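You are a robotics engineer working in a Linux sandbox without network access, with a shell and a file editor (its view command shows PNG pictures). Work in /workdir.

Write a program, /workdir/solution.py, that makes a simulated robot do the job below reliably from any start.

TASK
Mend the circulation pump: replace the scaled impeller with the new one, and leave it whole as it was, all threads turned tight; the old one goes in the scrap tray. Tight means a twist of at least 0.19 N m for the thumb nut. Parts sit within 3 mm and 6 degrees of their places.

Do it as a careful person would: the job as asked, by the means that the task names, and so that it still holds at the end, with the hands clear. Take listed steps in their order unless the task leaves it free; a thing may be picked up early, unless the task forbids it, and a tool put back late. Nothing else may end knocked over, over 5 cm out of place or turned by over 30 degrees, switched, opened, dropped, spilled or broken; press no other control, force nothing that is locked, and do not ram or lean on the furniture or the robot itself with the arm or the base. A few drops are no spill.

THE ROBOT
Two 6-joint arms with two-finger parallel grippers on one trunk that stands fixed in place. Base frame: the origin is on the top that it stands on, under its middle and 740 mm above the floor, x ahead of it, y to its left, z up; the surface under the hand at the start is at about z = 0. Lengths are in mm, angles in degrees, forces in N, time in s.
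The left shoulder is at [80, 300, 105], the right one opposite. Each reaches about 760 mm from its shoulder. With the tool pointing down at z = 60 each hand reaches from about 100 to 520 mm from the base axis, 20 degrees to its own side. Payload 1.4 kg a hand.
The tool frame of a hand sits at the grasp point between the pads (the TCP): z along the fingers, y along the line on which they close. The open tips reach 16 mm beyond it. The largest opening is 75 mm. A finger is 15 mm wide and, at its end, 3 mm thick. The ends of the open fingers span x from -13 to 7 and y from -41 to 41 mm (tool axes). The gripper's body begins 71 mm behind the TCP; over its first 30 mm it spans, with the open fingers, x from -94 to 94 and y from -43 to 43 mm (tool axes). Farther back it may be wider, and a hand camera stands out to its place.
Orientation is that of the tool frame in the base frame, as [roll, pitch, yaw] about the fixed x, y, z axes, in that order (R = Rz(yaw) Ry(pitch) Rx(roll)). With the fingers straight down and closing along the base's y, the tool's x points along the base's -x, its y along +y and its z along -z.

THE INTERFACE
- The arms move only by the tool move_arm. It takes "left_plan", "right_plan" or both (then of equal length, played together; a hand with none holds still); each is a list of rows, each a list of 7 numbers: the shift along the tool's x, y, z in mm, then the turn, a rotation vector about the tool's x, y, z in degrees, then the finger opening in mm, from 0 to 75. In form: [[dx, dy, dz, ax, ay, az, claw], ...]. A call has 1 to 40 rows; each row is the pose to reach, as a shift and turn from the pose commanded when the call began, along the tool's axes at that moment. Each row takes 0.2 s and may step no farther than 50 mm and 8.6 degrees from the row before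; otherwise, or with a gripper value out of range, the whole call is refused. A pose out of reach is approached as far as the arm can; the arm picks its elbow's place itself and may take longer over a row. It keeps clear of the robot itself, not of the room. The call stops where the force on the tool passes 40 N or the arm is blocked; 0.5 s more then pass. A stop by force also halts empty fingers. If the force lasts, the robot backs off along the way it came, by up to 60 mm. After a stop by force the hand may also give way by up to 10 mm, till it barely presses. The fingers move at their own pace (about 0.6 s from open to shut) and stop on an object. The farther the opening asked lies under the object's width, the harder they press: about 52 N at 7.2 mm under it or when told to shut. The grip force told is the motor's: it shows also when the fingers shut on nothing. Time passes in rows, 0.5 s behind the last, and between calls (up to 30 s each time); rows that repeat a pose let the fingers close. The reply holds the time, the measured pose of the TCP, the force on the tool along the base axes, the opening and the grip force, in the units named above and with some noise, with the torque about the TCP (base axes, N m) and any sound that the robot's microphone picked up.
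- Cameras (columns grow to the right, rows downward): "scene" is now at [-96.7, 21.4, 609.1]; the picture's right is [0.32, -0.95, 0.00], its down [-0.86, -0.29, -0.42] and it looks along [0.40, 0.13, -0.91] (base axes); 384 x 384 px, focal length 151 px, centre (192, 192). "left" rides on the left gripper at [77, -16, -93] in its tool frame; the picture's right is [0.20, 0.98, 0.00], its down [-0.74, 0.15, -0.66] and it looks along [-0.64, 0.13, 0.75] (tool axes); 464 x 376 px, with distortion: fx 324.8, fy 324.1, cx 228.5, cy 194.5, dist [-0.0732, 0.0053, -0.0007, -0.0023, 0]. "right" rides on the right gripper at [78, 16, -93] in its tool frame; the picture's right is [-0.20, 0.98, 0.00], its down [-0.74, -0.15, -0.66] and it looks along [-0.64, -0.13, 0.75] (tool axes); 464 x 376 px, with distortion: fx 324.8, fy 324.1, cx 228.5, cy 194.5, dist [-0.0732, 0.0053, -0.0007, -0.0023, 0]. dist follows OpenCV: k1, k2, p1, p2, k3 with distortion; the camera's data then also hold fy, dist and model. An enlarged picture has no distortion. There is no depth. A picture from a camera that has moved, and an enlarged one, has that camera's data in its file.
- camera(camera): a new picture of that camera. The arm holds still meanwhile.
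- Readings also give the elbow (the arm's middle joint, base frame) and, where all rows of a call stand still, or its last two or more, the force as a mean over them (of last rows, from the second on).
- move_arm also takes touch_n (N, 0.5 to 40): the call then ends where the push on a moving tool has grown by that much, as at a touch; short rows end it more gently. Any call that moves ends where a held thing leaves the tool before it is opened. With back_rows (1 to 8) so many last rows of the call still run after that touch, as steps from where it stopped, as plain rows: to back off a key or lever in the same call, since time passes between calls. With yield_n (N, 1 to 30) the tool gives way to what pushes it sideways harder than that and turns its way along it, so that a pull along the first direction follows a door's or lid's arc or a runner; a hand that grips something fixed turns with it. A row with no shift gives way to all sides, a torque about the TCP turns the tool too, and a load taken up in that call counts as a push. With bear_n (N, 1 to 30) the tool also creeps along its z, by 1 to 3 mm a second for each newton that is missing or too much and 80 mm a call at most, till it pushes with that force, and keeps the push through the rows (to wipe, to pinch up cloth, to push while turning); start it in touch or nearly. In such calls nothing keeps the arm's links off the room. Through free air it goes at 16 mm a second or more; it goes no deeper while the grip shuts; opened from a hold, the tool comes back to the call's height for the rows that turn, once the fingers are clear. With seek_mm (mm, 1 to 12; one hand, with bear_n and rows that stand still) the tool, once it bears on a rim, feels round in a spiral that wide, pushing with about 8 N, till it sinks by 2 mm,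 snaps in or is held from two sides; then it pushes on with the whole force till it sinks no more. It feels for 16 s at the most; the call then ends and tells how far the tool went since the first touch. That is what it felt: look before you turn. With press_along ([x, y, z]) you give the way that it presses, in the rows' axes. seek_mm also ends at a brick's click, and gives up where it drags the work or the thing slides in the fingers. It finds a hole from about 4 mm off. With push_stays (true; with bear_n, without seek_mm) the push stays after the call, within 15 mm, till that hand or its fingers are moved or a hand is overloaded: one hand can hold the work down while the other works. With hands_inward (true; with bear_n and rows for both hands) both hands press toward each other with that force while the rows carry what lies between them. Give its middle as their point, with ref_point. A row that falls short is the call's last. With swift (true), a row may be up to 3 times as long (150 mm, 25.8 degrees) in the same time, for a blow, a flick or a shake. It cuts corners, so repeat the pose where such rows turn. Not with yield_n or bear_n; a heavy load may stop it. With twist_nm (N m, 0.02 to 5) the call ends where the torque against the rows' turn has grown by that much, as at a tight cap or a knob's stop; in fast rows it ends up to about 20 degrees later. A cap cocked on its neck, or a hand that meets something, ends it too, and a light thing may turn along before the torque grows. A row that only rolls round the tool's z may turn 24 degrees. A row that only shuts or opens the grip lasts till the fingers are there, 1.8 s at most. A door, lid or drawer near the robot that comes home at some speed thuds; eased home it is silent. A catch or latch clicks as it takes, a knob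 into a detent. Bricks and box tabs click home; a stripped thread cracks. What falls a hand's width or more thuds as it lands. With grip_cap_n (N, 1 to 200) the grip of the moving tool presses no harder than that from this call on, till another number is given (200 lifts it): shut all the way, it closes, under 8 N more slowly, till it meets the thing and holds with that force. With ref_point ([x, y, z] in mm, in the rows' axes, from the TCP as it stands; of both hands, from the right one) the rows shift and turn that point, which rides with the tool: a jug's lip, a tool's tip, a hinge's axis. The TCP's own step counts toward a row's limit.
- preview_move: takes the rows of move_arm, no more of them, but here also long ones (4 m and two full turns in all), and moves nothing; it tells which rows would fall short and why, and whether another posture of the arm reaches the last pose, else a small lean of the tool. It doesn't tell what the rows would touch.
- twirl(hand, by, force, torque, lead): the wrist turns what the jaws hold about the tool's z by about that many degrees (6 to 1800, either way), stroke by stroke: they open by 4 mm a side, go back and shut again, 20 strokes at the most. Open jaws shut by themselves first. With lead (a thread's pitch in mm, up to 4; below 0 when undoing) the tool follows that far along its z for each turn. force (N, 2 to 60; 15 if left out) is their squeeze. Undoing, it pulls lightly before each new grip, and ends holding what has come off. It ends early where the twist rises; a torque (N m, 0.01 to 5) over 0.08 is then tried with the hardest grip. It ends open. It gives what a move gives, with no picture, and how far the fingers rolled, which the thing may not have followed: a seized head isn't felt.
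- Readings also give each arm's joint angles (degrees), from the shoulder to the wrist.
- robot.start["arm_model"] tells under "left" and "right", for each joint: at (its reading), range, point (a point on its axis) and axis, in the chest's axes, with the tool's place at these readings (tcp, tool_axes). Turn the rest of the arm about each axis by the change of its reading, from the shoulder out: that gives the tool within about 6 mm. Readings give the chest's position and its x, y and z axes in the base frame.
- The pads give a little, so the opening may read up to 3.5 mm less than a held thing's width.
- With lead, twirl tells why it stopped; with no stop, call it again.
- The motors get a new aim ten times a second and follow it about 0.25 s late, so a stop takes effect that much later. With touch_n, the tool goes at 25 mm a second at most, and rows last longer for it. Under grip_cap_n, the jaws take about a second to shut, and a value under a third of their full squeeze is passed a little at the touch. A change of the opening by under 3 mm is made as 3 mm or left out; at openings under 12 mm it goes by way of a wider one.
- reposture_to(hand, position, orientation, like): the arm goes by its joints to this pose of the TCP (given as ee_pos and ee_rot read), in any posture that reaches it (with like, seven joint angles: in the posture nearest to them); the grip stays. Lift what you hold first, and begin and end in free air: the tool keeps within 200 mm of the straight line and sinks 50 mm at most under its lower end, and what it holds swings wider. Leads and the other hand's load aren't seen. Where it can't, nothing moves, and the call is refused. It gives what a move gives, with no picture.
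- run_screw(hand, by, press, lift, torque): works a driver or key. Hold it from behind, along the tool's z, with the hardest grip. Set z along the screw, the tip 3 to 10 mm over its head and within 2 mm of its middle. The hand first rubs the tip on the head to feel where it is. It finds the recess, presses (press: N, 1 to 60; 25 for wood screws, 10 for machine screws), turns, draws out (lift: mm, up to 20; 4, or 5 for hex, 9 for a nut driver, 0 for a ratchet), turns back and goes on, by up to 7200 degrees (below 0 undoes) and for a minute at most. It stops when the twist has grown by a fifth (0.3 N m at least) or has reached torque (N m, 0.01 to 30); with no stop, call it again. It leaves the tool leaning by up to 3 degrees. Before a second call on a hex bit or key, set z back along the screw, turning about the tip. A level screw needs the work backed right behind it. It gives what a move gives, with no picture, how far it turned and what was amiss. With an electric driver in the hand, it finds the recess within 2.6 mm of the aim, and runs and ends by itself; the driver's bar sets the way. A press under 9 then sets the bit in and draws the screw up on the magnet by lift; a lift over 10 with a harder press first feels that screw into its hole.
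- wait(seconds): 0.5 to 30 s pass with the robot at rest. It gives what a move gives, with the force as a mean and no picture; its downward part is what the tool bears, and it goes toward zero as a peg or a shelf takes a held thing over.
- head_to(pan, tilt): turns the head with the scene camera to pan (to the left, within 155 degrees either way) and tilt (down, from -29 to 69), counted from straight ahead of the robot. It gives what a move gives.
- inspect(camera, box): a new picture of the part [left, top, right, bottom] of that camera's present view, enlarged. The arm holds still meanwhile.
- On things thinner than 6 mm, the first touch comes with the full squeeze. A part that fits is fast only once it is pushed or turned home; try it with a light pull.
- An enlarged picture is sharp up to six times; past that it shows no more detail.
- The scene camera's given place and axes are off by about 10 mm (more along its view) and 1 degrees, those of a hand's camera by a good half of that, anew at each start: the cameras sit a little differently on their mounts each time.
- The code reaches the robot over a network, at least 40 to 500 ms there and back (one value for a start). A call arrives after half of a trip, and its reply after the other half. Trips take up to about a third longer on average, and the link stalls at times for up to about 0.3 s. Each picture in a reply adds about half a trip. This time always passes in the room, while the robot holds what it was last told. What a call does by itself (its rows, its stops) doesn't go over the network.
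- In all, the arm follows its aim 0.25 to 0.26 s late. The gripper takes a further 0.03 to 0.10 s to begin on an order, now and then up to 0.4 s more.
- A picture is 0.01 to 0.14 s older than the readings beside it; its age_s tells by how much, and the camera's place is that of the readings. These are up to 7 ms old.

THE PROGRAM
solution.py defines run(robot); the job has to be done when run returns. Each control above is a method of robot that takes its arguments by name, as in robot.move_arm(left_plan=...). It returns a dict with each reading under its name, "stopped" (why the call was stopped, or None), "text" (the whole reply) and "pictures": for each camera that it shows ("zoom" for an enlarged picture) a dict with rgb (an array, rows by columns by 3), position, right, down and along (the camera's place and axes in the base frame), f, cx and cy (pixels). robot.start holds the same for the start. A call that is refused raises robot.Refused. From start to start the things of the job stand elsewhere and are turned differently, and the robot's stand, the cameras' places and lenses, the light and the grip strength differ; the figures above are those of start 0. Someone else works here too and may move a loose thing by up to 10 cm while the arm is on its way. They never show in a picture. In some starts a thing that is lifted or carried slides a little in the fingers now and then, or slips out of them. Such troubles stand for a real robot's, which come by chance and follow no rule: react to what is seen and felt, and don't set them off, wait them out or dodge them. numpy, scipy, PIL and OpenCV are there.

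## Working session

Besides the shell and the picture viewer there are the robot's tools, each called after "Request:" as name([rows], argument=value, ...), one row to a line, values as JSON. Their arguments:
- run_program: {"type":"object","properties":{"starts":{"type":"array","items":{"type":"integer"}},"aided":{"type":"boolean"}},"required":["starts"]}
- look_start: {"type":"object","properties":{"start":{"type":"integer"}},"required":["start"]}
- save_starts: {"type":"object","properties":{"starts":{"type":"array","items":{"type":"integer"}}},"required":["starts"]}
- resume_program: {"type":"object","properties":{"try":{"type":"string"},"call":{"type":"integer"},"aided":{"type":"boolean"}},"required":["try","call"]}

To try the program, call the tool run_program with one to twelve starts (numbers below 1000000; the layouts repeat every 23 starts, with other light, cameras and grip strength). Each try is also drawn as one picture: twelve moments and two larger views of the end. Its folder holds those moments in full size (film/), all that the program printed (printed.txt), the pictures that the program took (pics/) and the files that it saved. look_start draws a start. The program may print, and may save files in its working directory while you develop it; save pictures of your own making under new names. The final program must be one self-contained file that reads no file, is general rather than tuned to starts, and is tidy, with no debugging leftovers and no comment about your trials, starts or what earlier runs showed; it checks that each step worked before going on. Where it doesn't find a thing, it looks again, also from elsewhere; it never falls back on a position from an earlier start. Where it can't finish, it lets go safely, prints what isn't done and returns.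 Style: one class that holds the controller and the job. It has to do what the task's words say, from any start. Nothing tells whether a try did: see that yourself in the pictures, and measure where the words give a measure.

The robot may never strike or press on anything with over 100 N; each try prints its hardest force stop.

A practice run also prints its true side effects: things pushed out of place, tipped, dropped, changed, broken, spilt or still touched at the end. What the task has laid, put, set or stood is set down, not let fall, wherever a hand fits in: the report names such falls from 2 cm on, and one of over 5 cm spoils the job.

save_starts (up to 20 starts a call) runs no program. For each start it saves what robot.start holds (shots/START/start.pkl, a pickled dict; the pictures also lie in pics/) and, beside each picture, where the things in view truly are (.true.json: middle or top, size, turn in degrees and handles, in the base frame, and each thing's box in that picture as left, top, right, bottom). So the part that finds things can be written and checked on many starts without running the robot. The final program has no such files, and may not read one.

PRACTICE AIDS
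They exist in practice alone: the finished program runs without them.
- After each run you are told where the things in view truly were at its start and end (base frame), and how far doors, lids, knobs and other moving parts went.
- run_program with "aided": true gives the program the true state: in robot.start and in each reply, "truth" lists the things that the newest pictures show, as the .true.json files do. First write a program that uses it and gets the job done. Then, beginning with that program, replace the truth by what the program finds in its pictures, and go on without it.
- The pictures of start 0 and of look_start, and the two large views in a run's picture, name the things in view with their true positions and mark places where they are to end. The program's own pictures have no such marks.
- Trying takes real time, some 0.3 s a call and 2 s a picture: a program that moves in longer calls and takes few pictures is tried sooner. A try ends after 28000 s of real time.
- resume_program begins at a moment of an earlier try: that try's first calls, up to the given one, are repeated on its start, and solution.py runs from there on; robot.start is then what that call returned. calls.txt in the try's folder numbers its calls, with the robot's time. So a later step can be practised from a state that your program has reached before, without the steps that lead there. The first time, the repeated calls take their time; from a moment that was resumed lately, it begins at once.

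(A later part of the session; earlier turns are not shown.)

```bash
cd /workdir; ls; ls dev; wc -l dev/p[1-7].py
```

```text
dev
pics
runs
shots
solution.py
start0
CT9.npy
V.npy
a.txt
all.py
an.py
b.txt
ba1.py
ba2.py
base0.py
build.py
ck.py
col.pkl
core.py
dbg.py
e1.py
e10.py
e11.py
e12.py
e2.py
e3.py
e4.py
e5.py
e6.py
e7.py
e8.py
e9.py
ed.py
err1.py
ev.py
fing.py
fz.py
hs.py
kfit.py
kin.py
lay.py
lay2.py
lg.py
m.png
m2.png
ov.py
p1.py
p2.py
p3.py
p4.py
p5.py
p6.py
p7.py
sv.py
t1.py
t2.py
t3.py
t4.py
t5.py
t6.py
t7.py
t8.py
tl.py
tr.sh
v1
vis.py
x0.py
y0.py
  344 dev/p1.py
  241 dev/p2.py
   52 dev/p3.py
  245 dev/p4.py
  117 dev/p5.py
  194 dev/p6.py
  135 dev/p7.py
 1328 total
```

```bash
cd /workdir/dev; cat p1.py
```

```text
"""Replaces the circulation pump's impeller with the left arm.

Everything is located by fitting outlines to pictures: roughly with the scene camera, then closely with the
hand camera. Lengths are in mm, angles in degrees, and poses are 4 x 4 matrices.
"""
from functools import partial
from itertools import chain, product
from types import SimpleNamespace

import cv2
import numpy as np
from scipy.optimize import least_squares
from scipy.spatial.transform import Rotation

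inv = np.linalg.inv
norm = np.linalg.norm


def rot(v):
    """Rotation matrix of a rotation vector."""
    return cv2.Rodrigues(np.radians(np.asarray(v, float)))[0]


def frame(p=(0, 0, 0), R=None):
    T = np.eye(4)
    T[:3, 3] = p
    if R is not None:
        T[:3, :3] = R
    return T


def turn(x=0, y=0, z=0):
    return frame(R=rot([x, y, z]))


def up(z):
    return frame((0, 0, z))


def pose_of(x):
    """Pose from a shift and a rotation vector."""
    return frame(x[:3], rot(x[3:6]))


def vec_of(T):
    """Shift and rotation vector of a pose."""
    return np.r_[T[:3, 3], np.degrees(Rotation.from_matrix(T[:3, :3]).as_rotvec())]


def apply(T, P):
    return np.asarray(P, float) @ T[:3, :3].T + T[:3, 3]


def wrap(a, period=360):
    return (a + period / 2) % period - period / 2


def yaw_of(T):
    return np.degrees(np.arctan2(-T[0, 1], T[1, 1]))


def slope_of(T):
    return np.degrees(np.arccos(np.clip(T[2, 2], -1, 1)))


def upright(T, z):
    """The level pose at height z with the place and yaw of T."""
    return frame((T[0, 3], T[1, 3], z)) @ turn(z=yaw_of(T))


def tube(x, y, r_in, r_out, z0, z1, edges=""):
    """Edges that show: o and i the outer and inner one on top, b the outer one below, s the sides."""
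    return ("tube", x, y, r_in, r_out, z0, z1, edges)


def box(x0, x1, y0, y1, z0, z1, edges=""):
    """Edges that show: x and y the top ones along these axes."""
    return ("box", x0, x1, y0, y1, z0, z1, edges)


def walls(tray):
    """The four walls of a tray."""
    _, x0, x1, y0, y1, _, top, _ = tray[0]
    return [box(x0, x0 + 5, y0, y1, 0, top), box(x1 - 5, x1, y0, y1, 0, top),
            box(x0, x1, y0, y0 + 5, 0, top), box(x0, x1, y1 - 5, y1, 0, top)]


def moved(shape, x, z):
    """A shape, shifted along x and z."""
    return [(kind, a + x, b + x * (kind == "box"), c, d, z0 + z, z1 + z, edges)
            for kind, a, b, c, d, z0, z1, edges in shape]


DOWN = frame(R=np.diag([-1.0, 1.0, -1.0]))
PAD = np.array([-1.0, 0.0, 10.0])
FINGER = np.array([[-37.06, 1.39, -20.86], [-7.4, -0.04, 14.83], [4.68, 0.25, 15.85],
                   [5.65, 2.69, 15.78], [5.78, 7.48, -11.83], [5.91, 13.21, -25.86]])
STIFFNESS = np.array([95.0, 95.0, 95.0, 11.0, 11.0, 11.0])
HAND_LEVELS = np.array([15.8, 8, 0, -12, -26, -40, -50])
SPINS = np.array([0] + [side * spin for spin in range(15, 106, 15) for side in (1, -1)])
SEEK = [(0, 0), (-1.7, 0), (1.7, 0), (0, 1.5), (0, -1.5), (-3.4, 0), (3.4, 0)]
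BENCH = (330, 220)
CELL = 2.0
RAY = np.r_[0:12:0.8, 12:40:2, 40:130:3]

STUD = 68.0
THREAD, PITCH = 6.0, 1.0
TIGHT, NUT_GRIP = 0.3, 36.0
NUT = [tube(0, 0, 3.08, 12.6, 0, 16, "ois")]
RING = [tube(0, 0, 12.7, 29, 0, 17, "ois")]
IMPELLER = [tube(0, 0, 3.2, 8.08, 9, 28, "ois"), tube(0, 0, 0, 20.8, 0, 8, "b")]
COVER = [tube(0, 0, 11.8, 16.05, 18.9, 47, "ois"), tube(0, 0, 12, 37.85, 0, 18.9, "o"),
         box(-60, -30, -8.4, 8.4, 0, 9.7, "x"), box(30, 60, -8.4, 8.4, 0, 9.7, "x"),
         tube(-STUD, 0, 3.66, 9.86, 0, 19, "ois"), tube(STUD, 0, 3.66, 9.86, 0, 19, "ois")]
BODY = [box(-84.4, 84.4, -54.5, 54.5, 0, 6, "xy"), tube(0, 0, 0, 36, 4, 66), tube(0, 0, 35, 42.8, 60, 67, "o"),
        tube(0, 0, 30.5, 37.9, 66, 82, "oi"), tube(0, 0, 23.1, 31.5, 66, 78.7, "i"), tube(0, 0, 0, 3, 66, 89.5, "os"),
        box(-60, -36, -8, 8, 64, 72.8, "x"), box(36, 60, -8, 8, 64, 72.8, "x"),
        tube(-STUD, 0, 0, 9.85, 64, 82, "os"), tube(-STUD, 0, 0, 2.65, 82, 113, "os"),
        tube(STUD, 0, 0, 9.85, 64, 82, "os"), tube(STUD, 0, 0, 2.65, 82, 113, "os"),
        box(10, 30, 30, 66, 60, 80), box(-30, -10, -66, -30, 60, 80)]
PUMP_TOP = BODY[:1] + moved(COVER, 0, 82) + moved(NUT, STUD, 101) + moved(NUT, -STUD, 101)
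SCRAP_TRAY = [box(-70, 70, -70, 70, 23, 25, "xy")]
PARTS_TRAY = [box(-125, 125, -155, 155, 10, 12, "xy")]
TRAY_FLOOR = 4.0
LEAFLET = [box(-215, 215, 0.577 * z - 107, 96, 0, z) for z in range(22, 270, 22)]
LEAFLET_LINES = [box(left, 200, 0.577 * z - 94, 0.577 * z - 93.9, z - 1, z, "x")
                 for left, z in ((-200, 2), (-200, 9), (58, 93.5), (-200, 124), (-200, 237), (-200, 263))]

# Colours as log(red / green) and log(blue / green), with their tolerances.
GREY, WHITE = np.array([-0.02, 0.03, 0.12, 0.12]), np.array([0.0, -0.04, 0.1, 0.1])
GOLD, YELLOW = np.array([0.18, -0.72, 0.18, 0.25]), np.array([0.12, -0.58, 0.12, 0.15])
RED, BLUE = np.array([0.58, -0.06, 0.2, 0.15]), np.array([-0.45, 0.55, 0.3, 0.3])
BROWN, PAPER = np.array([0.22, -0.36, 0.12, 0.15]), np.array([0.0, -0.04, 0.15, 0.1])


def new_part(name, shape, colour, grip, fingers, seat, entry, x=0.0, keeps_yaw=False, force=8.0):
    """grip is the pads' height on it; fingers its width and the openings that clear it and squeeze it.

    seat and entry are the heights of its underside at home and where it meets its guide; force is the most
    that it takes to push it home. place is "pump" (rise over its seat), "hand", "bench" or "scrap" (at pose).
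    """
    width, gape, squeeze = fingers
    return SimpleNamespace(name=name, shape=shape, colour=colour, grip=grip, width=width, gape=gape, squeeze=squeeze,
                           seat=seat, entry=entry, x=x, keeps_yaw=keeps_yaw, force=force, place="pump", rise=0.0, pose=None,
                           height=max(solid[6] for solid in shape), thread=THREAD * (shape is NUT))


class Job:
    def __init__(self, robot):
        self.robot = robot
        self.state = robot.start
        model = robot.start["arm_model"]["left"]
        chest = np.array(robot.start["chest position"])
        joints = [0, 1, 3, 4, 5, 6]
        self.q_at = np.array(model["at"])[joints]
        self.limits = np.array(model["range"])[joints]
        self.points = np.array(model["point"])[joints] + chest
        axes = np.array(model["axis"])[joints]
        self.axes = axes / norm(axes, axis=1)[:, None]
        self.home = frame(model["tcp"] + chest, Rotation.from_matrix(np.array(model["tool_axes"]).T).as_matrix())
        self.base = self.points[0, :2]
        self.offsets = np.zeros(6)
        self.command = self.reading()
        self.opening = 75.0
        self.mount = inv(self.camera_pose(robot.start["pictures"]["left"])) @ self.reading()
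        self.nuts = [new_part("thumb nut", NUT, GOLD, 9.5, (24.7, 40, 20), 101, 113, x) for x in (STUD, -STUD)]
        self.cover = new_part("cover", COVER, GREY, 34, (31, 56, 24), 82, 113, keeps_yaw=True)
        self.ring = new_part("guide ring", RING, BLUE, 12, (56.7, 75, 53), 79, 82, keeps_yaw=True)
        self.old, self.new = (new_part(name, IMPELLER, colour, 22, (14.8, 36, 8), 68, 89.5, force=32)
                              for name, colour in (("old impeller", BROWN), ("new impeller", WHITE)))
        self.new.place = "bench"
        self.parts = [*self.nuts, self.cover, self.ring, self.old, self.new]
        self.pump = self.scrap_tray = self.parts_tray = self.leaflet = None
        self.held = self.grasp = self.first_grasp = None
        self.booked, self.blocked = [], []

    # ---- kinematics

    def fk(self, q, jacobian=False):
        T = np.eye(4)
        lines = []
        for point, axis, angle in zip(self.points, self.axes, q - self.q_at):
            lines.append((apply(T, point), T[:3, :3] @ axis))
            R = rot(axis * angle)
            T = T @ frame(point - R @ point, R)
        T = T @ self.home
        if not jacobian:
            return T
        at, along = np.array(lines).transpose(1, 0, 2)
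        return T, np.vstack([np.radians(np.cross(along, T[:3, 3] - at)).T, along.T])

    def ik(self, T, q):
        """Joint angles for a pose, and whether they were found."""
        q = q.copy()
        for _ in range(25):
            F, J = self.fk(q, True)
            error = np.r_[T[:3, 3] - F[:3, 3], np.degrees(cv2.Rodrigues(T[:3, :3] @ F[:3, :3].T)[0][:, 0])]
            if np.abs(error).max() < 0.01:
                return q, True
            step = np.linalg.solve(J.T @ J + 1e-4 * np.eye(6), J.T @ error)
            q += step * min(1, 20 / np.abs(step).max())
        return q, False

    def joints(self):
        return np.array(self.state["left_joint angles"])[[0, 1, 3, 4, 5, 6]]

    def reading(self, hand="left"):
        R = Rotation.from_euler("xyz", self.state[hand + "_ee_rot"], degrees=True).as_matrix()
        return frame(self.state[hand + "_ee_pos"], R)

    def corrected(self, q, read, offsets):
        return self.fk(q + offsets) @ inv(self.fk(q)) @ read

    def tool(self):
        """Where the tool truly is."""
        return self.corrected(self.joints(), self.reading(), self.offsets)

    def azimuth(self, p):
        return np.degrees(np.arctan2(p[1] - self.base[1], p[0] - self.base[0]))

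    def radius(self, p):
        return norm(p[:2] - self.base)

    def polar(self, radius, azimuth, z=0):
        a = np.radians(azimuth)
        return np.r_[self.base + radius * np.array([np.cos(a), np.sin(a)]), z]

    def hand_pose(self, p, spin=0, tilt=0):
        """Pads at p, spun about the vertical and tilted about the closing axis."""
        return frame(p) @ turn(z=self.azimuth(p) + spin) @ turn(y=-tilt) @ DOWN @ frame(-PAD)

    def posture(self, T):
        """True joint angles for a pose, and their least distance from a limit."""
        azimuth = self.azimuth(T[:3, 3])
        q, found = self.ik(T, np.array([-azimuth, 15, 90, 70, 90, wrap(yaw_of(T) - azimuth)]))
        motors = q - self.offsets
        margin = min((motors - self.limits[:, 0]).min(), (self.limits[:, 1] - motors).min(), motors[2] - 20)
        return q, margin if found else -99.0

    def reachable(self, T, margin=3.0):
        return self.posture(T)[1] > margin

    def raised(self, T, z):
        """The pose over T with the pads at height z, leaning outward as far as the reach needs."""
        p = apply(T, PAD)
        outward = turn(z=self.azimuth(p))
        for height in np.r_[z:p[2]:-15]:
            for lean in range(0, 52, 3):
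                U = frame((p[0], p[1], height)) @ outward @ turn(y=-lean) @ inv(outward) @ frame(-p) @ T
                if self.reachable(U, 1.5):
                    return U
        return T

    def loaded(self, T, push):
        """The pose to aim at so that the soft arm stands at T while it pushes down with that force."""
        q = self.posture(T)[0]
        levers = np.degrees(self.fk(q, True)[1][2]) / 1000
        return self.fk(q - np.degrees(levers * push / STIFFNESS))

    # ---- motion

    def call(self, name, **arguments):
        reply = getattr(self.robot, name)(**arguments)
        if "left_ee_pos" in reply:
            self.state = reply
        return reply

    def aim_for(self, q):
        """The pose to command for true joint angles."""
        return self.fk(np.clip(q - self.offsets, self.limits[:, 0] + 0.3, self.limits[:, 1] - 0.3))

    def row(self, aim, opening):
        return [*map(float, vec_of(inv(self.command) @ aim)), float(opening)]

    def spares_body(self, T):
        """Whether the arm can come down to a pose without meeting the robot itself."""
        a, b, c = self.joints() + self.offsets, self.posture(self.raised(T, 150))[0], self.posture(T)[0]
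        rows = [self.row(self.aim_for(q), self.opening) for q in (*np.linspace(a, b, 6)[1:], c)]
        return f"{len(rows)} (row" not in self.call("preview_move", left_plan=rows)["text"]

    def follow(self, steps, hold=1, **options):
        """Plays true poses as rows; a number among them is a row that sets the fingers.

        Returns why the arm stopped early, if it did.
        """
        q = self.joints() + self.offsets
        aim, plan = self.command, []
        for step in steps:
            if np.isscalar(step):
                self.opening = step
            else:
                q = self.ik(step, q)[0]
                aim = self.aim_for(q)
                last = plan[-1][0] if plan else self.command
                pace = (120, 25) if options.get("swift") else (45, 8)
                plan += [(T, self.opening) for T in self.line(last, aim, *pace)[:-1]]
            plan.append((aim, self.opening))
        plan += plan[-1:] * hold
        while plan:
            part, plan = plan[:40], plan[40:]
            reply = self.call("move_arm", left_plan=[self.row(*entry) for entry in part], **options)
            short = any("out of reach" in key for key in reply)
            self.command = self.reading() if reply["stopped"] or short else part[-1][0]
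            if reply["stopped"]:
                return reply["stopped"]
        return None

    @staticmethod
    def line(A, B, step=25.0, swing=6.0):
        x = vec_of(inv(A) @ B)
        n = int(max(1, np.ceil(norm(x[:3]) / step), np.ceil(norm(x[3:]) / swing)))
        return [A @ pose_of(x * k / n) for k in range(1, n + 1)]

    def arc(self, A, B, step=35.0):
        """Poses from A to B along which all joints turn evenly."""
        a, b = self.posture(A)[0], self.posture(B)[0]
        path = [self.fk(q) for q in np.linspace(a, b, 13)]
        moves = np.array([vec_of(inv(S) @ T) for S, T in zip(path, path[1:])])
        n = 12 * max(norm(moves[:, :3], axis=1).max() / step, norm(moves[:, 3:], axis=1).max() / 7.5)
        return [self.fk(q) for q in np.linspace(a, b, int(n) + 2)[1:]]

    def go(self, T, step=25.0, **options):
        return self.follow(self.line(self.tool(), T, step), **options)

    def travel(self, T, height):
        """Goes to a pose up, across with the pads at that height, and down. It draws in to pass the leaflet."""
        A = self.tool()
        B, C = self.raised(A, height), self.raised(T, height)
        stops = [A, B, C, T]
        if self.leaflet is not None and not all(self.hand_clear(U, self.opening) for U in self.arc(B, C)[1:-2]):
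            stops[2:2] = [self.hand_pose(self.polar(260, self.azimuth(U[:3, 3]), height)) for U in (B, C)]
        return self.follow([pose for S, E in zip(stops, stops[1:]) if S is not E for pose in self.arc(S, E)])

    def settle(self, T, within=0.6, tries=3, step=10.0):
        """Goes to a pose in free air and works off what friction leaves over."""
        stopped = self.go(T, step)
        for _ in range(tries):
            miss = vec_of(inv(self.tool()) @ T)
            if stopped or (norm(miss[:3]) < within and norm(miss[3:]) < 0.5) or norm(miss[:3]) > 8:
                break
            self.command = self.command @ pose_of(-0.6 * miss)
            stopped = self.follow([T])
        return stopped
```

```bash
cd /workdir/dev; cat p2.py p3.py
```

```text
    # ---- pictures

    @staticmethod
    def camera_pose(picture):
        axes = np.array([picture["right"], picture["down"], picture["along"]]).T
        return frame(picture["position"], Rotation.from_matrix(axes).as_matrix())

    @staticmethod
    def project(picture, X):
        z = np.maximum(X[..., 2], 1.0)
        x, y = X[..., 0] / z, X[..., 1] / z
        if "dist" in picture:
            k1, k2, p1, p2, k3 = picture["dist"]
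            r2 = np.minimum(x * x + y * y, 3)
            g = 1 + r2 * (k1 + r2 * (k2 + r2 * k3))
            x, y = x * g + 2 * p1 * x * y + p2 * (r2 + 2 * x * x), y * g + p1 * (r2 + 2 * y * y) + 2 * p2 * x * y
        return np.stack([picture["f"] * x + picture["cx"] - 0.5, picture.get("fy", picture["f"]) * y + picture["cy"] - 0.5], -1)

    def snap(self):
        """A picture of the hand camera, with the camera's true pose."""
        picture = self.call("camera", camera="left")["pictures"]["left"]
        far = [[5.9, 30, -66], [5.9, 0, -70], [-70, 1.4, -58]]
        outline = np.vstack([FINGER, far]) + [0, self.state["left_gripper_width"] / 2, 0]
        hidden = np.zeros(picture["rgb"].shape[:2], np.uint8)
        for side in (-1, 1):
            for corners in ([0, 1, 2, 3, 4, 7, 8], [4, 5, 6, 7, 8]):
                uv = self.project(picture, apply(self.mount, outline[corners] * [1, side, 1]))
                cv2.fillConvexPoly(hidden, cv2.convexHull(np.round(uv).astype(np.int32)), 1)
        hidden = cv2.dilate(hidden, np.ones((7, 7), np.uint8)) > 0
        return self.prepare(dict(picture, pose=self.tool() @ inv(self.mount)), hidden)

    def overview(self):
        """The bench in the scene camera, joined from enlarged tiles."""
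        whole = self.call("camera", camera="scene")["pictures"]["scene"]
        pose = self.camera_pose(whole)
        bench = [(x, y, z) for x, y in ((60, -250), (0, 620), (520, -300), (600, 600)) for z in (0, 100)]
        uv = self.project(whole, apply(inv(pose), bench))
        size, tile, zoom = len(whole["rgb"]), 96, 4
        counts = np.minimum(np.ceil(np.ptp(uv, axis=0) / tile - 0.25), size // tile).astype(int)
        corner = np.clip((uv.min(0) + uv.max(0) - counts * tile) / 2, 0, size - counts * tile).astype(int)
        rows = []
        for top in corner[1] + tile * np.arange(counts[1]):
            boxes = [[int(left), int(top), int(left + tile), int(top + tile)]
                     for left in corner[0] + tile * np.arange(counts[0])]
            tiles = [self.call("inspect", camera="scene", box=b)["pictures"]["zoom"]["rgb"] for b in boxes]
            rows.append(np.hstack([cv2.resize(t, (tile * zoom, tile * zoom)) for t in tiles]))
        return self.prepare(dict(rgb=np.vstack(rows), pose=pose, f=whole["f"] * zoom,
                                 cx=(whole["cx"] - corner[0]) * zoom, cy=(whole["cy"] - corner[1]) * zoom))

    def prepare(self, picture, hidden=None):
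        image = cv2.GaussianBlur(np.sqrt(picture["rgb"].astype(np.float32) + 10) * 16, (0, 0), 0.7)
        hidden = np.zeros(image.shape[:2], bool) if hidden is None else hidden
        return dict(picture, image=image, hidden=hidden, slant=self.slant(image, hidden))

    @staticmethod
    def slant(image, hidden, blur=1.2):
        """At each pixel the cosine and sine of twice the edge's direction, fading where there is no edge."""
        soft = cv2.GaussianBlur(image, (0, 0), blur)
        gx, gy = cv2.Sobel(soft, -1, 1, 0) / 8, cv2.Sobel(soft, -1, 0, 1) / 8
        xx, xy, yy = (gx * gx).sum(2), (gx * gy).sum(2), (gy * gy).sum(2)
        return (np.stack([xx - yy, 2 * xy]) / (xx + yy + 16) * ~hidden).astype(np.float32)

    # ---- outline fitting

    @staticmethod
    def outline(shape, eye, step):
        """Points and tangents of a shape's marked edges."""
        points, tangents = [], []

        def add_line(a, b, step):
            a, b = np.array(a, float), np.array(b, float)
            n = max(3, int(norm(b - a) / step))
            points.append(a + (np.arange(n)[:, None] + 0.5) / n * (b - a))
            tangents.append(np.tile((b - a) / norm(b - a), (n, 1)))

        for kind, a, b, c, d, z0, z1, edges in shape:
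            if kind == "box":
                if "x" in edges:
                    for y in (c, d):
                        add_line((a, y, z1), (b, y, z1), step * (2 if z1 < 10 else 1))
                if "y" in edges:
                    for x in (a, b):
                        add_line((x, c, z1), (x, d, z1), step * (2 if z1 < 10 else 1))
                continue
            for mark, r, z in (("o", d, z1), ("i", c, z1), ("b", d, z0)):
                if mark in edges:
                    t = np.linspace(0, 2 * np.pi, max(20, int(2 * np.pi * r / step)), endpoint=False)
                    points.append(np.c_[a + r * np.cos(t), b + r * np.sin(t), 0 * t + z])
                    tangents.append(np.c_[-np.sin(t), np.cos(t), 0 * t])
            if "s" in edges:
                toward = np.arctan2(eye[1] - b, eye[0] - a)
                spread = np.arccos(min(1, d / max(1e-6, np.hypot(eye[0] - a, eye[1] - b))))
                for t in (toward - spread, toward + spread):
                    x, y = a + d * np.cos(t), b + d * np.sin(t)
                    add_line((x, y, z0), (x, y, z1), step)
        return np.vstack(points), np.vstack(tangents)

    @staticmethod
    def inside(shape, P, margin):
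        x, y, z = P[..., 0], P[..., 1], P[..., 2]
        hit = np.zeros(x.shape, bool)
        for kind, a, b, c, d, z0, z1, _ in shape:
            level = (z > z0 + min(margin, 0)) & (z < z1 - margin)
            if kind == "box":
                hit |= level & (x > a + margin) & (x < b - margin) & (y > c + margin) & (y < d - margin)
            else:
                r2 = (x - a) ** 2 + (y - b) ** 2
                hit |= level & (r2 < (d - margin) ** 2) & (r2 >= (max(0, c + margin) ** 2 if c else 0))
        return hit

    def on_picture(self, picture, pose, P, tangents):
        """Pixels and edge normals of model points, and which of them are in view."""
        X = apply(pose, P)
        uv = self.project(picture, X)
        t = self.project(picture, apply(pose, P + 0.2 * tangents)) - uv
        t /= norm(t, axis=1)[:, None] + 1e-9
        h, w = picture["hidden"].shape
        seen = (uv > 3).all(1) & (uv < [w - 4, h - 4]).all(1) & (X[:, 2] > 20) & (norm(X[:, :2], axis=1) < 1.6 * X[:, 2])
        seen[seen] = ~picture["hidden"][uv[seen, 1].astype(int), uv[seen, 0].astype(int)]
        return uv, np.c_[t[:, 1], -t[:, 0]], seen

    def visible(self, picture, shape, pose, others=(), step=2.0):
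        """Edge points of a shape that the camera sees, with their pixels and normals."""
        eye = inv(pose)[:3, 3]
        P, tangents = self.outline(shape, eye, step)
        uv, normals, seen = self.on_picture(picture, pose, P, tangents)
        rays = eye - P[seen]
        rays = P[seen][:, None] + (rays / norm(rays, axis=1)[:, None])[:, None] * RAY[:, None]
        covered = self.inside(shape, rays, 0.3).any(1)
        for other, its_pose in others:
            covered |= self.inside(other, apply(inv(its_pose) @ pose, rays[:, 3:]), -0.7).any(1)
        seen[seen] = ~covered
        return P[seen], uv[seen], normals[seen]

    @staticmethod
    def edge_search(picture, uv, normals, reach):
        """Nearest clear edge along each normal: its pixel and its weight."""
        s = np.arange(-reach - 1, reach + 1.01, 0.5)
        along = np.c_[-normals[:, 1], normals[:, 0]]
        profile = 0
        for k in (-1.3, 0, 1.3):
            q = (uv[:, None] + normals[:, None] * s[:, None] + k * along[:, None]).astype(np.float32)
            profile = profile + cv2.remap(picture["image"], q[..., 0], q[..., 1], cv2.INTER_LINEAR, borderMode=cv2.BORDER_REPLICATE) / 3
        g = norm(profile[:, 4:] - profile[:, :-4], axis=2) / 2
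        s = s[3:-3]
        before, here, after = g[:, :-2], g[:, 1:-1], g[:, 2:]
        merit = np.where((here >= before) & (here > after), np.sqrt(np.minimum(here, 25)) * np.exp(-(s / reach) ** 2), 0)
        at = np.arange(len(uv)), merit.argmax(1)
        shift = s[at[1]] + 0.25 * (before[at] - after[at]) / np.minimum(before[at] - 2 * here[at] + after[at], -1e-6)
        weight = np.clip((here[at] - 1.5) / 6, 0, 1) * (merit[at] > 0)
        return uv + normals * np.clip(shift, -reach, reach)[:, None], weight

    @staticmethod
    def slide(picture, uv, normals, reach):
        """How well the edges agree with the picture, for every shift within reach."""
        slant = np.pad(picture["slant"], ((0, 0), (reach, reach), (reach, reach)))
        size = 2 * reach + 1
        score = np.zeros((size, size), np.float32)
        for (u, v), (nx, ny) in zip(np.round(uv).astype(int), normals.astype(np.float32)):
            score += slant[0, v:v + size, u:u + size] * (nx * nx - ny * ny) + slant[1, v:v + size, u:u + size] * (2 * nx * ny)
        return score / max(1, len(uv))

    def refine(self, picture, sample, prior, spread, start=None, reaches=(6, 4, 3, 2, 2)):
        """Fits a pose to the edges. sample(pose) gives points, pixels and normals.

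        prior is the expected pose and spread its uncertainty along and about its own axes.
        Returns the pose, the share of points that lie on an edge, and the pose's uncertainty.
        """
        x = np.zeros(6) if start is None else vec_of(inv(prior) @ start)
        stiffness = np.asarray(spread, float) ** -2
        for reach in reaches:
            P, uv, normals = sample(prior @ pose_of(x))
            if len(P) < 12:
                return prior, 0.0, np.asarray(spread, float)
            found, weight = self.edge_search(picture, uv, normals, reach)

            def misses(x):
                return ((self.project(picture, apply(prior @ pose_of(x), P)) - found) * normals).sum(1)

            for _ in range(3):
                r = misses(x)
                J = np.stack([(misses(x + 1e-3 * e) - r) / 1e-3 for e in np.eye(6)], 1)
                w = weight / (1 + (4 * r / reach) ** 2) ** 1.5 / 0.6 ** 2
                H = J.T @ (J * w[:, None]) + np.diag(stiffness)
                x = x - np.linalg.solve(H, J.T @ (w * r) + x * stiffness)
        share = np.mean((np.abs(misses(x)) < 0.8) & (weight > 0.15))
        return prior @ pose_of(x), share, np.sqrt(np.diag(inv(H)))

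    def locate(self, picture, shape, pose, centre, spread, others=(), reach=0, depths=(0,), yaws=(0,), keep=3):
        """Pose of a shape in the camera's frame, searched for around the expected one."""
        centre = frame(centre)

        def sample(T, step=2.0):
            P, uv, normals = self.visible(picture, shape, T @ inv(centre), others, step)
            return P - centre[:3, 3], uv, normals

        prior = pose @ centre
        starts = []
        for depth in depths if reach else ():
            for yaw in yaws:
                T = frame(prior[:3, 3] / norm(prior[:3, 3]) * depth) @ prior @ turn(z=yaw)
                P, uv, normals = sample(T, 3.0)
                if len(P) >= 12:
                    score = self.slide(picture, uv, normals, reach)
                    v, u = np.unravel_index(score.argmax(), score.shape)
                    starts.append((score.max(), frame(np.array([u - reach, v - reach, 0]) * T[2, 3] / picture["f"]) @ T))
        starts = [T for _, T in sorted(starts, key=lambda s: -s[0])[:keep]] or [prior]
        T, share, doubt = max((self.refine(picture, sample, prior, spread, T) for T in starts), key=lambda fit: fit[1])
        return T @ inv(centre), share, doubt

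    def finger_edges(self, width):
        points, tangents = [], []
        for side in (-1, 1):
            for k, count in enumerate((20, 8, 2, 14, 20)):
                if k < 2 and side < 0 and width < 45:
                    continue
                edge = FINGER[k + 1] - FINGER[k]
                u = np.linspace(0.1, 0.9, count) if count > 2 else np.array([0.35, 0.6])
                points.append((FINGER[k] + u[:, None] * edge + [0, width / 2, 0]) * [1, side, 1])
                tangents.append(np.tile(edge / norm(edge) * [1, side, 1], (count, 1)))
        return np.vstack(points), np.vstack(tangents)

    def fit_mount(self, picture, width):
        """The tool's pose in the camera's frame, from the outline of the empty fingers."""
        picture = self.prepare(picture)
        P, tangents = self.finger_edges(width)

        def sample(T):
            uv, normals, seen = self.on_picture(picture, T, P, tangents)
            return P[seen], uv[seen], normals[seen]

        told = inv(self.camera_pose(picture)) @ self.reading()
        starts = []
        for depth in range(-32, 33, 4):
            T = frame([0, 0, depth]) @ told
            score = self.slide(picture, *sample(T)[1:], 40)
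            v, u = np.unravel_index(score.argmax(), score.shape)
            starts.append((score.max(), frame(np.array([u - 40, v - 40, 0]) * T[2, 3] / picture["f"]) @ T))
        starts.sort(key=lambda s: -s[0])
        return max((self.refine(picture, sample, told, [12, 12, 12, 0.6, 0.6, 0.6], T) for _, T in starts[:3]), key=lambda fit: fit[1])

    # ---- searching

    def top_view(self, picture, grid, z):
        """Edge slants and colours of a picture, laid onto a grid of places at height z."""
        X = apply(inv(picture["pose"]), np.dstack([grid, np.full(grid.shape[:2], z)]))
        uv = self.project(picture, X).astype(np.float32)
        unseen = cv2.remap(picture["hidden"].astype(np.uint8), uv, None, cv2.INTER_NEAREST, borderValue=1) > 0
        unseen |= norm(X[..., :2], axis=2) > 1.6 * X[..., 2]
        blur = 0.4 * CELL * picture["f"] / np.median(X[~unseen, 2]) if not unseen.all() else 1
        image = cv2.remap(cv2.GaussianBlur(picture["image"], (0, 0), blur), uv, None, cv2.INTER_LINEAR,
                          borderMode=cv2.BORDER_REPLICATE)
        return self.slant(image, unseen, 0.6), np.where(unseen[..., None], 9, self.chroma(image))

    @staticmethod
    def chroma(image):
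        return 2 * np.log(image[..., ::2] / image[..., 1:2])

    @staticmethod
    def likeness(chroma, colour):
        return np.exp(-0.5 * (((chroma - colour[:2]) / colour[2:]) ** 2).sum(-1))

    def scan(self, picture, shape, colour, z, centre, reach, yaws=(0,), count=4):
        """The upright poses at height z, within reach of a centre, that suit edges and colour best."""
        P, tangents = self.outline(shape, np.array([1.0, 0, 1e3]), 5.0 if len(yaws) > 1 else 2.5)
        level = np.abs(tangents[:, 2]) < 0.5
        P, tangents = P[level], tangents[level]
        rim, half = int(norm(P[:, :2], axis=1).max() / CELL) + 2, int(reach / CELL)
        steps, size = CELL * np.arange(-half - rim, half + rim + 1), 2 * half + 1
        grid = np.dstack(np.meshgrid(steps + centre[0], steps + centre[1]))
        views = {}
        for height in np.unique(P[:, 2].round(1)):
            slant, chroma = self.top_view(picture, grid, z + height)
            views[height] = slant, self.likeness(chroma, colour).astype(np.float32)
        scores = []
        for yaw in yaws:
            edges, tint = np.zeros((2, size, size), np.float32)
            for (x, y, height), (tx, ty, _) in zip(apply(turn(z=yaw), P), apply(turn(z=yaw), tangents)):
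                slant, likeness = views[height.round(1)]
                u, v = round(x / CELL) + rim, round(y / CELL) + rim
                edges += slant[0, v:v + size, u:u + size] * float(ty * ty - tx * tx)
                edges -= slant[1, v:v + size, u:u + size] * float(2 * tx * ty)
                u, v = round(0.8 * x / CELL) + rim, round(0.8 * y / CELL) + rim
                tint += likeness[v:v + size, u:u + size]
            scores.append((edges / len(P) + 0.1) * np.sqrt(tint / len(P)))
        best, which = np.max(scores, 0), np.argmax(scores, 0)
        found = []
        for _ in range(count):
            v, u = np.unravel_index(best.argmax(), best.shape)
            found.append((float(best[v, u]), frame((*grid[v + rim, u + rim], z)) @ turn(z=yaws[which[v, u]])))
            cv2.circle(best, (int(u), int(v)), max(4, rim // 2), -1.0, -1)
        return found
```

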